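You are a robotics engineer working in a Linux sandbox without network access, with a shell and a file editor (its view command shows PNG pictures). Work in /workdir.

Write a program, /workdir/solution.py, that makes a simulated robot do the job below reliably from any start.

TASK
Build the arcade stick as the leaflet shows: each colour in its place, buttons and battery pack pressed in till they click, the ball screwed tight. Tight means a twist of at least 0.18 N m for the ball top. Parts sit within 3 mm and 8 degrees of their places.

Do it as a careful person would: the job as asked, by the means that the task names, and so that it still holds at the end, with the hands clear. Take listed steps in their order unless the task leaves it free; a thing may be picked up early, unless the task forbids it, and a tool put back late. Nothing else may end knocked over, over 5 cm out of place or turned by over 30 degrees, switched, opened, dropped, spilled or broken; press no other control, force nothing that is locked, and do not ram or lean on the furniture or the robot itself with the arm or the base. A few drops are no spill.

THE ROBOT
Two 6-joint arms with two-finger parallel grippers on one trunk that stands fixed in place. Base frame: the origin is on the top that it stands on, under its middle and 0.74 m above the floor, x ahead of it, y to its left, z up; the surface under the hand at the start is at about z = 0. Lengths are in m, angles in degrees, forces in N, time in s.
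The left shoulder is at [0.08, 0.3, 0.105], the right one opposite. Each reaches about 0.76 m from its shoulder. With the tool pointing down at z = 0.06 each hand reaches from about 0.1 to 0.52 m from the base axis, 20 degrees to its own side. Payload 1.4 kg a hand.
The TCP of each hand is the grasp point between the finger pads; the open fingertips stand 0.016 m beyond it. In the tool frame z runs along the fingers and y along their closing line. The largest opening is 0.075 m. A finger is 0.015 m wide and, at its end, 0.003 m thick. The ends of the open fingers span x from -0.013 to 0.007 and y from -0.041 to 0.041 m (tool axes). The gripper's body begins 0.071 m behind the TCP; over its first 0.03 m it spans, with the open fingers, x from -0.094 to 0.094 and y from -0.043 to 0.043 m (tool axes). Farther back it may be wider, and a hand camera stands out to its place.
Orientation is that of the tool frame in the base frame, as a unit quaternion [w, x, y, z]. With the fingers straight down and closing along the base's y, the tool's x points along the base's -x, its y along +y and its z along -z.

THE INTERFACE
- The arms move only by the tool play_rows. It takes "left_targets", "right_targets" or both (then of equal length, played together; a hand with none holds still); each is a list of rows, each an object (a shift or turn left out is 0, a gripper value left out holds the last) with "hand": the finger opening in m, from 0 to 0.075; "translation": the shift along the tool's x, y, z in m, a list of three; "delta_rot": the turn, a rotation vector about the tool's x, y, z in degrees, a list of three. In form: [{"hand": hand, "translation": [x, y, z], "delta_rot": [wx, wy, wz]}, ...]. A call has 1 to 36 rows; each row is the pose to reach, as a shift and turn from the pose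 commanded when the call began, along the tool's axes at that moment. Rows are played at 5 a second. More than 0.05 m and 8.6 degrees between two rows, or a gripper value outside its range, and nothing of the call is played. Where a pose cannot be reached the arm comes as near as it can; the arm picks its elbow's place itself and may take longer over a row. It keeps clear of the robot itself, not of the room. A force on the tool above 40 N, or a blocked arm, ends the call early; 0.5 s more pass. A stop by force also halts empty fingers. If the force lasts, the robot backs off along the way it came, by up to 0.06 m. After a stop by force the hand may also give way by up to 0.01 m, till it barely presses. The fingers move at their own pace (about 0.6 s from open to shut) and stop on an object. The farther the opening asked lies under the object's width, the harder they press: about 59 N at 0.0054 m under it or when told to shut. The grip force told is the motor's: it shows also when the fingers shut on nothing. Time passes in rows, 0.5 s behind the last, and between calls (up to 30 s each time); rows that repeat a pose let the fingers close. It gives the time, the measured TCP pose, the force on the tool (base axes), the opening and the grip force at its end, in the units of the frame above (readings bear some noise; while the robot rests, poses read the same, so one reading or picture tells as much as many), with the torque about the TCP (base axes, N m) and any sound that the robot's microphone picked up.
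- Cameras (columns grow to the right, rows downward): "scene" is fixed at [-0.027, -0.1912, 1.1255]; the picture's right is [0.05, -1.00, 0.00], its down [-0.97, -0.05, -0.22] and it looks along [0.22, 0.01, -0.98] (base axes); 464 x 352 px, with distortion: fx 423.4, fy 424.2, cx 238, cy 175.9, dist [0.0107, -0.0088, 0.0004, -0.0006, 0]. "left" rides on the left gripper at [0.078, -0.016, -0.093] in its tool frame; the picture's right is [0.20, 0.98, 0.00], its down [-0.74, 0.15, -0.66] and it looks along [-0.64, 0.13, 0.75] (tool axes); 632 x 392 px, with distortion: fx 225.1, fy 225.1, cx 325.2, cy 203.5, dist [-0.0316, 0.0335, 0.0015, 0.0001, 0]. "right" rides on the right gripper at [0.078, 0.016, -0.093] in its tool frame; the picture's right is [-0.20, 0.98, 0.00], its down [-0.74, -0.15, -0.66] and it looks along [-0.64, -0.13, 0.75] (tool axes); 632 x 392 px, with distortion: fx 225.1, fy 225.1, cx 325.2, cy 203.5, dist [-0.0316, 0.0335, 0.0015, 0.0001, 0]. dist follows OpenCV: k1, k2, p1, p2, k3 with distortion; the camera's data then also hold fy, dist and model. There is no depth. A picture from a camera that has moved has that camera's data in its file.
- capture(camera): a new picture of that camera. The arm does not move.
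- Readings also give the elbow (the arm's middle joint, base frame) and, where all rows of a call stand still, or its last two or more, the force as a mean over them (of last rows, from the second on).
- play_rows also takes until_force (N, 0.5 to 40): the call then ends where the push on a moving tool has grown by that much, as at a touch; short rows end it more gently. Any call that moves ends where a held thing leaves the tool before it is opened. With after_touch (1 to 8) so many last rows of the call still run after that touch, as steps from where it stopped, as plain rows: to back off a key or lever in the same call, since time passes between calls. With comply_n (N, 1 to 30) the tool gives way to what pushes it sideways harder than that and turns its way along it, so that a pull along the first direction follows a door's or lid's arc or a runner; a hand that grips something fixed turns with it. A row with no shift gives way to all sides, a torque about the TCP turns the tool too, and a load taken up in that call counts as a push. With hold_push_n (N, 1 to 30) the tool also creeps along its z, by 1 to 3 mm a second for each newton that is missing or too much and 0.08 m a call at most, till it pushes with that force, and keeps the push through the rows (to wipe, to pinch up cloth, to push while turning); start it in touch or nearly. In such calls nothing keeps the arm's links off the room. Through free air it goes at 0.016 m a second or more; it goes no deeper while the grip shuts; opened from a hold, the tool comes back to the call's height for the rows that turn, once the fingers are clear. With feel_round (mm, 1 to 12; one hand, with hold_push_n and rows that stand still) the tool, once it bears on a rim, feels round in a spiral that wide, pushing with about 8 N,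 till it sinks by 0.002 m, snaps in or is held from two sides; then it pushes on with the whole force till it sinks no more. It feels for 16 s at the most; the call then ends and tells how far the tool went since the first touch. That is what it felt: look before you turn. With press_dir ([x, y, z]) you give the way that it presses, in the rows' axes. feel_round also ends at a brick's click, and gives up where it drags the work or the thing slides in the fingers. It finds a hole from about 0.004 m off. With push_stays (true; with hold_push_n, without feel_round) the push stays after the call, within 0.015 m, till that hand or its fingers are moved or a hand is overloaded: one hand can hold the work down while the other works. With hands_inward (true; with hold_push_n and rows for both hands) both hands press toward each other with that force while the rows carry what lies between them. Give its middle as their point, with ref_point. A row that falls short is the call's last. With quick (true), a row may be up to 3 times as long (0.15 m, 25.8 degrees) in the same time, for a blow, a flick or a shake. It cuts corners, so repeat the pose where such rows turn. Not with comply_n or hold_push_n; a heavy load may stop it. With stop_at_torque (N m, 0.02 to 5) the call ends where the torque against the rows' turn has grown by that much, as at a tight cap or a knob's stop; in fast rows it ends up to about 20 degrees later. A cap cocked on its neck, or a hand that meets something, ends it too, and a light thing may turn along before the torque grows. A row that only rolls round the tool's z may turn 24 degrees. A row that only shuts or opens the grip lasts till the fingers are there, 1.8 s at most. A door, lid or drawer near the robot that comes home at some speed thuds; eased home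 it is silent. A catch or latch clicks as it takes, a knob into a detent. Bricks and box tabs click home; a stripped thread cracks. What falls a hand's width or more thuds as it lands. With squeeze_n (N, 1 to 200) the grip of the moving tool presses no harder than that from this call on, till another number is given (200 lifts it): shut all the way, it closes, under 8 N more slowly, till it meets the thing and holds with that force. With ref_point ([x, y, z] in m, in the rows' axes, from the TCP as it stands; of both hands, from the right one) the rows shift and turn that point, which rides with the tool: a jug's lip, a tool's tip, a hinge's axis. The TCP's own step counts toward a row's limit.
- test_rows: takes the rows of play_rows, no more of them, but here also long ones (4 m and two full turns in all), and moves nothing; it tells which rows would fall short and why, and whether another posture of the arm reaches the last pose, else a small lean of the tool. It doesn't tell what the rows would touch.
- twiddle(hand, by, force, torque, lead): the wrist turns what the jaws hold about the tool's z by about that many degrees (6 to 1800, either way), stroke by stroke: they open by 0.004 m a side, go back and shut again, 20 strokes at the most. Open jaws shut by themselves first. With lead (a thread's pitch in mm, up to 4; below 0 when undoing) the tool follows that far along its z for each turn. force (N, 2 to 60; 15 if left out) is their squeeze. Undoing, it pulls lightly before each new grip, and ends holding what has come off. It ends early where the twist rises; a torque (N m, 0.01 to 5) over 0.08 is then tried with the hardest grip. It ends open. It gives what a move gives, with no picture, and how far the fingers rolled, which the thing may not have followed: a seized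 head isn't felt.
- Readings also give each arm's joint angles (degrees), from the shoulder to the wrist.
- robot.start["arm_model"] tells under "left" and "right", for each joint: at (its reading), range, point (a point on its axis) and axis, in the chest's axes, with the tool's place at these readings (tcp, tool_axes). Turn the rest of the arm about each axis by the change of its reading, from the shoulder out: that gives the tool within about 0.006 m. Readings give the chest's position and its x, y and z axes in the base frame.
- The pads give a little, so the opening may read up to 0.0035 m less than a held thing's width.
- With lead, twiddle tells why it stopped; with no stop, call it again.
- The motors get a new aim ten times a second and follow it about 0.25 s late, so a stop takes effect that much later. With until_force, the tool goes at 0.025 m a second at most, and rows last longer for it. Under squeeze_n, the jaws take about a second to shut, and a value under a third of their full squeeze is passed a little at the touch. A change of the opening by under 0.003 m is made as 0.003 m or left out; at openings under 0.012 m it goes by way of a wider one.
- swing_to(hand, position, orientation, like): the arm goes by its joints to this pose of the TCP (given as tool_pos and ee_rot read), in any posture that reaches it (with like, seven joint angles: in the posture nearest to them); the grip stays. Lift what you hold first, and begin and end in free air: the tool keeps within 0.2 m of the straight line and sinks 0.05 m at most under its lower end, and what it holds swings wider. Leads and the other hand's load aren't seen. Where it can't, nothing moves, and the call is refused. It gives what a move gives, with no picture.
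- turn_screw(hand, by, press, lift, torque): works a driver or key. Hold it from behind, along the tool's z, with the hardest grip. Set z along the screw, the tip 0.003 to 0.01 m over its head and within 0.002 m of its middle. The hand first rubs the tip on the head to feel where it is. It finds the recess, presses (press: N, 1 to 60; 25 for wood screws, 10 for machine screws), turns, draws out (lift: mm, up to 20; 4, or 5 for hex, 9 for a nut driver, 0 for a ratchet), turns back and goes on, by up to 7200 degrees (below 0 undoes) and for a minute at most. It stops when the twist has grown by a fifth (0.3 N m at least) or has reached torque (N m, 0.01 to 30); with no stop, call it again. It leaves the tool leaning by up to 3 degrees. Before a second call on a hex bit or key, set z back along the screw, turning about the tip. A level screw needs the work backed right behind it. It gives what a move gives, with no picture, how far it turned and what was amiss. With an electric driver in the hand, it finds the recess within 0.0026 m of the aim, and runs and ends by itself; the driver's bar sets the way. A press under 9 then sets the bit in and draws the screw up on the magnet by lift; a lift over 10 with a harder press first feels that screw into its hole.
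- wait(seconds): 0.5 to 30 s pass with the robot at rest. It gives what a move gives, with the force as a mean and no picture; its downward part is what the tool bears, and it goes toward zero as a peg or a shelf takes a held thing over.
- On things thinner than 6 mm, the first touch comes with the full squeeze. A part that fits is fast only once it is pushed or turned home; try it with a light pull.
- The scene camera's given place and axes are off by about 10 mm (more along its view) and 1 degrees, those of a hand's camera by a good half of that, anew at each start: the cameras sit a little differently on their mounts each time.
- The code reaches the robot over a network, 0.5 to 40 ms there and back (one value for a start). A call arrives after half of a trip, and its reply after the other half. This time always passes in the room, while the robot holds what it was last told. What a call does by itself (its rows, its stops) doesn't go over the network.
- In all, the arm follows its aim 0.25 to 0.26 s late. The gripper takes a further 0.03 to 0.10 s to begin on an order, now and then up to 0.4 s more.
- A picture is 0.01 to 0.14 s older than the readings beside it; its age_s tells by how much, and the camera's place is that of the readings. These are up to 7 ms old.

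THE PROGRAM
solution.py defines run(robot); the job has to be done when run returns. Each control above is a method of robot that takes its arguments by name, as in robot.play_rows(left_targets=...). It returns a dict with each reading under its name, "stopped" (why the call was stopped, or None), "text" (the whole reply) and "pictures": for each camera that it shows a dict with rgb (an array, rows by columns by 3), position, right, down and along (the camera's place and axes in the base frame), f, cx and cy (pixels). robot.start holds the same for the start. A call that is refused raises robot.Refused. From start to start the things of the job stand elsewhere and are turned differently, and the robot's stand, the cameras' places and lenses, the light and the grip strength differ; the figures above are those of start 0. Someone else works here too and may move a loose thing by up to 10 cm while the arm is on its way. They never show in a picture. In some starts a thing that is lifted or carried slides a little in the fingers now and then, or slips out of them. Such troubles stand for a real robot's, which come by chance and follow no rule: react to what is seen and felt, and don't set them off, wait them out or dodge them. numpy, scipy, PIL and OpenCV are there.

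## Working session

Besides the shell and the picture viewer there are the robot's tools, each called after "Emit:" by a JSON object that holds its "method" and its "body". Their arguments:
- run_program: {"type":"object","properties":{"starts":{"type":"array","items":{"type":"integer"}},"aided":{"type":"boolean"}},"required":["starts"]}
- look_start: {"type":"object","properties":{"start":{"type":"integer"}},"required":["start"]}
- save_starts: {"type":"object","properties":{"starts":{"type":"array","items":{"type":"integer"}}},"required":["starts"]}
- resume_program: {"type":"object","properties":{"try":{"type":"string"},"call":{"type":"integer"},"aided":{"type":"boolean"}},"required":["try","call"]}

Start 0 reads:
time_s: 0.0
left_tool_pos: [0.3965, 0.2939, 0.122]
left_ee_rot: [-0.007, -0.001, 1.0, -0.006]
left_ft_force: [0.9, -1.1, -0.1]
left_wrist_torque: [-0.01, 0.0, 0.03]
left_opening: 0.075
left_finger_force: 0.0
left_joint angles: [0.6, 25.1, 0.0, 74.6, 81.1, 89.3, 0.7]
left_elbow: [0.1921, 0.2992, 0.3439]
right_tool_pos: [0.3991, -0.2954, 0.12]
right_ee_rot: [-0.01, 0.003, 1.0, 0.004]
right_ft_force: [-0.4, -0.7, -0.3]
right_wrist_torque: [0.01, 0.01, 0.02]
right_opening: 0.075
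right_finger_force: 0.0
right_joint angles: [0.5, 26.0, 0.0, 73.8, 81.2, 89.5, 0.7]
right_elbow: [0.1958, -0.299, 0.342]
chest position: [0.0, 0.0001, 0.105]
chest axes: [[1.0, 0.0, 0.0], [0.0, 1.0, 0.0], [0.0, 0.0, 1.0]]
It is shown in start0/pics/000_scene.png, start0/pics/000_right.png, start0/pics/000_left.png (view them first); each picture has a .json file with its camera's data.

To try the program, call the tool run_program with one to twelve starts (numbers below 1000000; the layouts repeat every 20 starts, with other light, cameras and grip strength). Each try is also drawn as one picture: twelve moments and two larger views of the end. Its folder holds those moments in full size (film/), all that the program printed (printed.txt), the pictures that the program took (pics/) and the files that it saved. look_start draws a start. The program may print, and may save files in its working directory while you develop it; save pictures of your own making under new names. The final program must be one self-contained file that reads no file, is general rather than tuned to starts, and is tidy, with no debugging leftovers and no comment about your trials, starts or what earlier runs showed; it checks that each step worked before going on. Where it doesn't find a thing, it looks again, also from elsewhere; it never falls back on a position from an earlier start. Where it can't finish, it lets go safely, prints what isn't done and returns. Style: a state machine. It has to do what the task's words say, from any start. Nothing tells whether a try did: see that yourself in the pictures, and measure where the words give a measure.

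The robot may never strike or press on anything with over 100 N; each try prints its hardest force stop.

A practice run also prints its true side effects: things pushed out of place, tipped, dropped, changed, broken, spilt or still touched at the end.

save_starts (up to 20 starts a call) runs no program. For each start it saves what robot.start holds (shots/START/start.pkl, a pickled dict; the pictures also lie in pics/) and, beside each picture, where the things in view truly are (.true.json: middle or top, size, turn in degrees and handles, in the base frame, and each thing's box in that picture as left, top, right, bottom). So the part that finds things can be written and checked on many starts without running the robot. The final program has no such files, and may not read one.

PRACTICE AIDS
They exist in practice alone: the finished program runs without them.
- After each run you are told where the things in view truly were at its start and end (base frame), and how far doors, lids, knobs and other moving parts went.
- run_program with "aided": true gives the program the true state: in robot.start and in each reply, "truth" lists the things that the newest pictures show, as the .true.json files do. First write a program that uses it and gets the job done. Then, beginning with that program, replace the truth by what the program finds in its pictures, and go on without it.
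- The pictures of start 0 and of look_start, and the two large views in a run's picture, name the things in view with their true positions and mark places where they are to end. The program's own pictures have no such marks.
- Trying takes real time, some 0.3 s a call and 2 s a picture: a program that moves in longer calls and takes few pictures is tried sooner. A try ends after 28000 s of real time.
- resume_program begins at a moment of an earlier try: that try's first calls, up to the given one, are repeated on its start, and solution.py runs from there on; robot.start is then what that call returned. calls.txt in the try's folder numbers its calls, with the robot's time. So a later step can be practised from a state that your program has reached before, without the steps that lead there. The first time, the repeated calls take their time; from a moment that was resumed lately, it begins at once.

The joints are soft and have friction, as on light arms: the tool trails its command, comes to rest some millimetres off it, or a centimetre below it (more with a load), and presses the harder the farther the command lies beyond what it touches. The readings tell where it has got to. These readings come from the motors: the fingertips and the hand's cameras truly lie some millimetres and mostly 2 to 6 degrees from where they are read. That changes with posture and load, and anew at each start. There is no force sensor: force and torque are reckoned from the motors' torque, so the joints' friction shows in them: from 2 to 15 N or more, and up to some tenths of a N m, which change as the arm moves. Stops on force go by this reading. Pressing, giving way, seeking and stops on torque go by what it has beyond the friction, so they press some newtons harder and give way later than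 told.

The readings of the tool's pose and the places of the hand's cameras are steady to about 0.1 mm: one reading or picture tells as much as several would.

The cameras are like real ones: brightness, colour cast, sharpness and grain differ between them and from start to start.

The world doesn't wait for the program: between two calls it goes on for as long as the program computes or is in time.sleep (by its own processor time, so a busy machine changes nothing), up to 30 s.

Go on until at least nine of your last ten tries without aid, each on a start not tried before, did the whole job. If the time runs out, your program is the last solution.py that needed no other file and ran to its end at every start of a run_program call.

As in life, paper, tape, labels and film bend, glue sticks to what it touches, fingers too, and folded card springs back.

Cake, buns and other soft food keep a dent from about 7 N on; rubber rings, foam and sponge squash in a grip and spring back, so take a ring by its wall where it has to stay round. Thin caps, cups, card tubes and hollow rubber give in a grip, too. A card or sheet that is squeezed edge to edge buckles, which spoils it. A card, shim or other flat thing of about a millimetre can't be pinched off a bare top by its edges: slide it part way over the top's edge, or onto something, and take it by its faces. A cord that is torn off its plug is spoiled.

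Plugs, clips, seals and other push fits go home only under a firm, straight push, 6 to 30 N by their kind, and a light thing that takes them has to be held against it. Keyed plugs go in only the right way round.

```bash
cd /workdir && ls -laR . | head -50 && nproc && free -g && python3 -c "import cv2, scipy, numpy; print(cv2.__version__, scipy.__version__, numpy.__version__)"
```

```text
.:
total 16
drwxr-xr-x  4 agent agent 4096 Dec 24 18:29 .
drwxr-xr-x 22 root  root  4096 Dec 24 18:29 ..
drwxr-xr-x  2 agent agent 4096 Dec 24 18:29 pics
drwxr-xr-x  3 agent agent 4096 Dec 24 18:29 start0

./pics:
total 8
drwxr-xr-x 2 agent agent 4096 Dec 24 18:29 .
drwxr-xr-x 4 agent agent 4096 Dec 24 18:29 ..

./start0:
total 12
drwxr-xr-x 3 agent agent 4096 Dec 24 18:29 .
drwxr-xr-x 4 agent agent 4096 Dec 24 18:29 ..
drwxr-xr-x 2 agent agent 4096 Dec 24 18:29 pics

./start0/pics:
total 956
drwxr-xr-x 2 agent agent   4096 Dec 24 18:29 .
drwxr-xr-x 3 agent agent   4096 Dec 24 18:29 ..
-rw-r--r-- 1 agent agent    276 Jan  1  1970 000_left.json
-rw-r--r-- 1 agent agent 337048 Jan  1  1970 000_left.png
-rw-r--r-- 1 agent agent    277 Jan  1  1970 000_right.json
-rw-r--r-- 1 agent agent 370360 Jan  1  1970 000_right.png
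-rw-r--r-- 1 agent agent    277 Jan  1  1970 000_scene.json
-rw-r--r-- 1 agent agent 243308 Jan  1  1970 000_scene.png
2
               total        used        free      shared  buff/cache   available
Mem:               3           0           3           0           0           3
Swap:              0           0           0
4.12.0 1.16.1 2.3.5
```

View /workdir/start0/pics/000_scene.png

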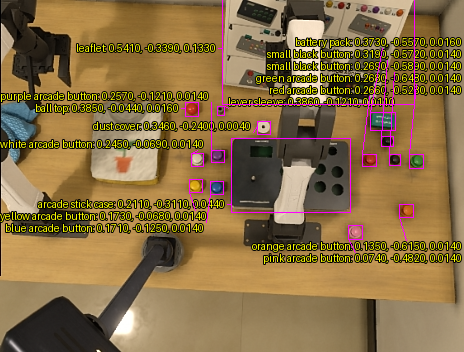

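View /workdir/start0/pics/000_right.png

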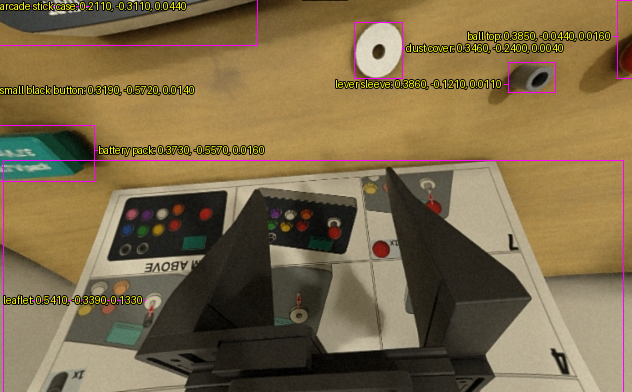

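View /workdir/start0/pics/000_left.png

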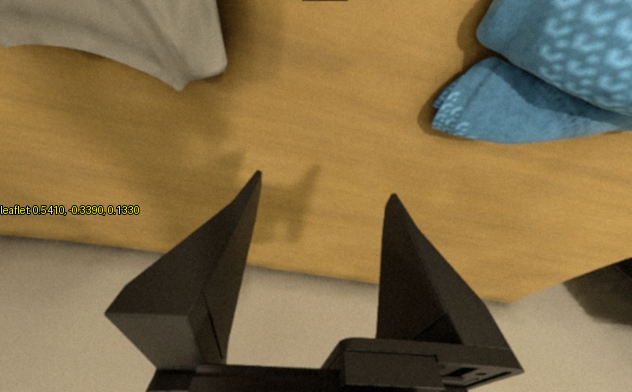

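Emit:
{"method": "save_starts", "body": {"starts": [0,1,2,3,4,5,6,7,8,9,10,11,12,13,14,15,16,17,18,19]}}

```text
shots/0: start.pkl, pics/000_scene.true.json, pics/000_right.true.json, pics/000_left.true.json
shots/1: start.pkl, pics/000_scene.true.json, pics/000_right.true.json, pics/000_left.true.json
shots/2: start.pkl, pics/000_scene.true.json, pics/000_right.true.json, pics/000_left.true.json
shots/3: start.pkl, pics/000_scene.true.json, pics/000_right.true.json, pics/000_left.true.json
shots/4: start.pkl, pics/000_scene.true.json, pics/000_right.true.json, pics/000_left.true.json
shots/5: start.pkl, pics/000_scene.true.json, pics/000_right.true.json, pics/000_left.true.json
shots/6: start.pkl, pics/000_scene.true.json, pics/000_right.true.json, pics/000_left.true.json
shots/7: start.pkl, pics/000_scene.true.json, pics/000_right.true.json, pics/000_left.true.json
shots/8: start.pkl, pics/000_scene.true.json, pics/000_right.true.json, pics/000_left.true.json
shots/9: start.pkl, pics/000_scene.true.json, pics/000_right.true.json, pics/000_left.true.json
shots/10: start.pkl, pics/000_scene.true.json, pics/000_right.true.json, pics/000_left.true.json
shots/11: start.pkl, pics/000_scene.true.json, pics/000_right.true.json, pics/000_left.true.json
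shots/12: start.pkl, pics/000_scene.true.json, pics/000_right.true.json, pics/000_left.true.json
shots/13: start.pkl, pics/000_scene.true.json, pics/000_right.true.json, pics/000_left.true.json
shots/14: start.pkl, pics/000_scene.true.json, pics/000_right.true.json, pics/000_left.true.json
shots/15: start.pkl, pics/000_scene.true.json, pics/000_right.true.json, pics/000_left.true.json
shots/16: start.pkl, pics/000_scene.true.json, pics/000_right.true.json, pics/000_left.true.json
shots/17: start.pkl, pics/000_scene.true.json, pics/000_right.true.json, pics/000_left.true.json
shots/18: start.pkl, pics/000_scene.true.json, pics/000_right.true.json, pics/000_left.true.json
shots/19: start.pkl, pics/000_scene.true.json, pics/000_right.true.json, pics/000_left.true.json
```

```bash
cd /workdir && cat start0/pics/*.json; ls -R shots | head -40
```

```text
{"position": [0.3212, 0.2787, 0.2179], "right": [-0.2047, 0.9788, -0.0106], "down": [0.7465, 0.1631, 0.645], "along": [0.6331, 0.1242, -0.7641], "f": 225.1, "cx": 325.2, "cy": 203.5, "fy": 225.1, "dist": [-0.0316, 0.0335, 0.0015, 0.0001, 0], "model": "radial", "age_s": 0.042}{"position": [0.3234, -0.2802, 0.2152], "right": [0.2079, 0.9782, 0.0035], "down": [0.7493, -0.1615, 0.6423], "along": [0.6289, -0.131, -0.7664], "f": 225.1, "cx": 325.2, "cy": 203.5, "fy": 225.1, "dist": [-0.0316, 0.0335, 0.0015, 0.0001, 0], "model": "radial", "age_s": 0.038}{"position": [-0.027, -0.1912, 1.1255], "right": [0.0504, -0.9987, 0.0], "down": [-0.975, -0.0492, -0.2166], "along": [0.2163, 0.0109, -0.9763], "f": 423.4, "cx": 238.0, "cy": 175.9, "fy": 424.2, "dist": [0.0107, -0.0088, 0.0004, -0.0006, 0], "model": "radial", "age_s": 0.033}shots:
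0
1
10
11
12
13
14
15
16
17
18
19
2
3
4
5
6
7
8
9

shots/0:
pics
start.pkl

shots/0/pics:
000_left.json
000_left.png
000_left.true.json
000_right.json
000_right.png
000_right.true.json
000_scene.json
000_scene.png
000_scene.true.json

shots/1:
pics
start.pkl
```

```bash
cd /workdir && cat shots/0/pics/000_scene.true.json; echo; python3 -c "
import pickle
d=pickle.load(open('shots/0/start.pkl','rb'))
for k,v in d.items():
    if k=='pictures':
        for c,p in v.items(): print(c,{a:(b if a!='rgb' else b.shape) for a,b in p.items()})
    else: print(k,repr(v))
"
```

```text
{"time_s": 0.0, "things": [{"name": "arcade stick case", "centre": [0.211, -0.311, 0.044], "size": [0.3, 0.18, 0.088], "yaw": -89.0, "tilt": 0, "foot_top_z": [0.0, 0.088], "box": [231, 138, 350, 212]}, {"name": "dust cover", "centre": [0.346, -0.24, 0.004], "size": [0.036, 0.036, 0.008], "yaw": -60.0, "tilt": 0, "foot_top_z": [0.0, 0.008], "box": [257, 121, 270, 134]}, {"name": "lever sleeve", "centre": [0.386, -0.121, 0.011], "size": [0.017, 0.017, 0.022], "yaw": -85.0, "tilt": 0, "foot_top_z": [0.0, 0.022], "box": [217, 106, 224, 115]}, {"name": "red arcade button", "centre": [0.266, -0.523, 0.014], "size": [0.034, 0.034, 0.029], "yaw": -98.0, "tilt": 0, "foot_top_z": [0.0, 0.029], "box": [362, 154, 376, 166]}, {"name": "yellow arcade button", "centre": [0.173, -0.068, 0.014], "size": [0.034, 0.034, 0.029], "yaw": -67.0, "tilt": 0, "foot_top_z": [0.0, 0.029], "box": [189, 179, 202, 192]}, {"name": "green arcade button", "centre": [0.268, -0.648, 0.014], "size": [0.034, 0.034, 0.029], "yaw": -116.0, "tilt": 0, "foot_top_z": [0.0, 0.029], "box": [409, 154, 423, 168]}, {"name": "blue arcade button", "centre": [0.171, -0.125, 0.014], "size": [0.034, 0.034, 0.029], "yaw": -88.0, "tilt": 0, "foot_top_z":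 [0.0, 0.029], "box": [210, 181, 223, 194]}, {"name": "orange arcade button", "centre": [0.135, -0.615, 0.014], "size": [0.034, 0.034, 0.029], "yaw": -91.0, "tilt": 0, "foot_top_z": [0.0, 0.029], "box": [399, 204, 413, 217]}, {"name": "white arcade button", "centre": [0.245, -0.069, 0.014], "size": [0.034, 0.034, 0.029], "yaw": -91.0, "tilt": 0, "foot_top_z": [0.0, 0.029], "box": [191, 153, 203, 166]}, {"name": "purple arcade button", "centre": [0.257, -0.121, 0.014], "size": [0.034, 0.034, 0.029], "yaw": -98.0, "tilt": 0, "foot_top_z": [0.0, 0.029], "box": [211, 150, 224, 162]}, {"name": "pink arcade button", "centre": [0.074, -0.482, 0.014], "size": [0.034, 0.034, 0.029], "yaw": -112.0, "tilt": 0, "foot_top_z": [0.0, 0.029], "box": [348, 225, 362, 239]}, {"name": "small black button", "centre": [0.269, -0.589, 0.014], "size": [0.028, 0.028, 0.029], "yaw": -85.0, "tilt": 0, "foot_top_z": [0.0, 0.029], "box": [389, 154, 400, 165]}, {"name": "small black button", "centre": [0.319, -0.572, 0.014], "size": [0.028, 0.028, 0.029], "yaw": -72.0, "tilt": 0, "foot_top_z": [0.0, 0.029], "box": [381, 136, 393, 146]}, {"name": "battery pack", "centre": [0.373, -0.557, 0.016], "size": [0.062, 0.036, 0.032], "yaw": -94.0, "tilt": 0, "foot_top_z": [0.0, 0.032], "box": [370, 112, 395, 130]}, {"name": "ball top", "centre": [0.385, -0.044, 0.016], "size": [0.035, 0.035, 0.031], "yaw": -97.0, "tilt": 0, "foot_top_z": [0.0, 0.031], "box": [185, 102, 198, 116]}, {"name": "leaflet", "centre": [0.541, -0.339, 0.133], "size": [0.42, 0.193, 0.265], "yaw": -95.0, "tilt": 0, "foot_top_z": [0.0, 0.265], "box": [222, -6, 414, 104]}]}
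stopped None
text 'time_s: 0.0\nleft_tool_pos: [0.3965, 0.2939, 0.122]\nleft_ee_rot: [-0.007, -0.001, 1.0, -0.006]\nleft_ft_force: [0.9, -1.1, -0.1]\nleft_wrist_torque: [-0.01, 0.0, 0.03]\nleft_opening: 0.075\nleft_finger_force: 0.0\nleft_joint angles: [0.6, 25.1, 0.0, 74.6, 81.1, 89.3, 0.7]\nleft_elbow: [0.1921, 0.2992, 0.3439]\nright_tool_pos: [0.3991, -0.2954, 0.12]\nright_ee_rot: [-0.01, 0.003, 1.0, 0.004]\nright_ft_force: [-0.4, -0.7, -0.3]\nright_wrist_torque: [0.01, 0.01, 0.02]\nright_opening: 0.075\nright_finger_force: 0.0\nright_joint angles: [0.5, 26.0, 0.0, 73.8, 81.2, 89.5, 0.7]\nright_elbow: [0.1958, -0.299, 0.342]\nchest position: [0.0, 0.0001, 0.105]\nchest axes: [[1.0, 0.0, 0.0], [0.0, 1.0, 0.0], [0.0, 0.0, 1.0]]'
time_s 0.0
left_tool_pos [0.3965, 0.2939, 0.122]
left_ee_rot [-0.007, -0.001, 1.0, -0.006]
left_ft_force [0.9, -1.1, -0.1]
left_wrist_torque [-0.01, 0.0, 0.03]
left_opening 0.075
left_finger_force 0.0
left_joint angles [0.6, 25.1, 0.0, 74.6, 81.1, 89.3, 0.7]
left_elbow [0.1921, 0.2992, 0.3439]
right_tool_pos [0.3991, -0.2954, 0.12]
right_ee_rot [-0.01, 0.003, 1.0, 0.004]
right_ft_force [-0.4, -0.7, -0.3]
right_wrist_torque [0.01, 0.01, 0.02]
right_opening 0.075
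right_finger_force 0.0
right_joint angles [0.5, 26.0, 0.0, 73.8, 81.2, 89.5, 0.7]
right_elbow [0.1958, -0.299, 0.342]
chest position [0.0, 0.0001, 0.105]
chest axes [[1.0, 0.0, 0.0], [0.0, 1.0, 0.0], [0.0, 0.0, 1.0]]
scene {'position': array([-0.027 , -0.1912,  1.1255]), 'right': array([ 0.0504, -0.9987,  0.    ]), 'down': array([-0.975 , -0.0492, -0.2166]), 'along': array([ 0.2163,  0.0109, -0.9763]), 'f': 423.4, 'cx': 238.0, 'cy': 175.9, 'fy': 424.2, 'dist': array([ 0.0107, -0.0088,  0.0004, -0.0006,  0.    ]), 'model': 'radial', 'age_s': 0.033, 'rgb': (352, 464, 3)}
right {'position': array([ 0.3234, -0.2802,  0.2152]), 'right': array([0.2079, 0.9782, 0.0035]), 'down': array([ 0.7493, -0.1615,  0.6423]), 'along': array([ 0.6289, -0.131 , -0.7664]), 'f': 225.1, 'cx': 325.2, 'cy': 203.5, 'fy': 225.1, 'dist': array([-0.0316,  0.0335,  0.0015,  0.0001,  0.    ]), 'model': 'radial', 'age_s': 0.038, 'rgb': (392, 632, 3)}
left {'position': array([0.3212, 0.2787, 0.2179]), 'right': array([-0.2047,  0.9788, -0.0106]), 'down': array([0.7465, 0.1631, 0.645 ]), 'along': array([ 0.6331,  0.1242, -0.7641]), 'f': 225.1, 'cx': 325.2, 'cy': 203.5, 'fy': 225.1, 'dist': array([-0.0316,  0.0335,  0.0015,  0.0001,  0.    ]), 'model': 'radial', 'age_s': 0.042, 'rgb': (392, 632, 3)}
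arm_model {'left': {'at': [0.56, 25.14, 0.0, 74.58, 81.06, 89.26, 0.67], 'range': [[-148.0, 173.0], [-88.0, 118.0], [0.0, 0.0], [2.0, 175.0], [-88.0, 88.0], [2.0, 178.0], [-118.0, 118.0]], 'point': [[0.06, 0.3, -0.0409], [0.08, 0.2998, 0.0], [0.08, 0.2998, 0.0], [0.1922, 0.2987, 0.239], [0.4438, 0.2962, 0.2568], [0.4822, 0.2959, 0.1823], [0.4423, 0.2958, 0.1475]], 'axis': [[0.0, 0.0, -1.0], [0.0097, 1.0, 0.0], [0.0, 0.0, 0.0], [0.0097, 1.0, 0.0], [0.0097, 1.0, 0.0], [0.9999, -0.0097, -0.0136], [0.0137, 0.0128, 0.9998]], 'slides': [False, False, False, False, False, False, False], 'tcp': [0.3965, 0.2941, 0.0171], 'tool_axes': [[-0.9999, -0.002, 0.0138], [-0.0022, 0.9999, -0.0128], [-0.0137, -0.0128, -0.9998]]}, 'right': {'at': [0.45, 26.03, 0.0, 73.81, 81.22, 89.54, 0.73], 'range': [[-148.0, 173.0], [-88.0, 118.0], [0.0, 0.0], [2.0, 175.0], [-88.0, 88.0], [2.0, 178.0], [-118.0, 118.0]], 'point': [[0.06, -0.3, -0.0409], [0.08, -0.2998, 0.0], [0.08, -0.2998, 0.0], [0.1958, -0.2989, 0.2373], [0.4475, -0.2969, 0.2546], [0.4856, -0.2966, 0.1798], [0.4455, -0.2967, 0.1453]], 'axis': [[0.0, 0.0, 1.0], [-0.0079, 1.0, 0.0], [0.0, 0.0, 0.0], [-0.0079, 1.0, 0.0], [-0.0079, 1.0, 0.0], [-0.9998, -0.0079, 0.0183], [-0.0183, 0.008, -0.9998]], 'slides': [False, False, False, False, False, False, False], 'tcp': [0.3991, -0.2954, 0.0151], 'tool_axes': [[-0.9998, 0.0048, 0.0184], [0.005, 1.0, 0.0079], [-0.0183, 0.008, -0.9998]]}}
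```

```bash
cd /workdir && mkdir -p v && python3 -c "
import cv2,numpy as np
for g in range(5):
    ims=[cv2.resize(cv2.imread(f'shots/{i}/pics/000_scene.png'),None,fx=2,fy=2,interpolation=cv2.INTER_CUBIC) for i in range(g*4,g*4+4)]
    cv2.imwrite(f'v/scene{g}.png',np.vstack([np.hstack(ims[:2]),np.hstack(ims[2:])]))
"
```

```text
(no output)
```

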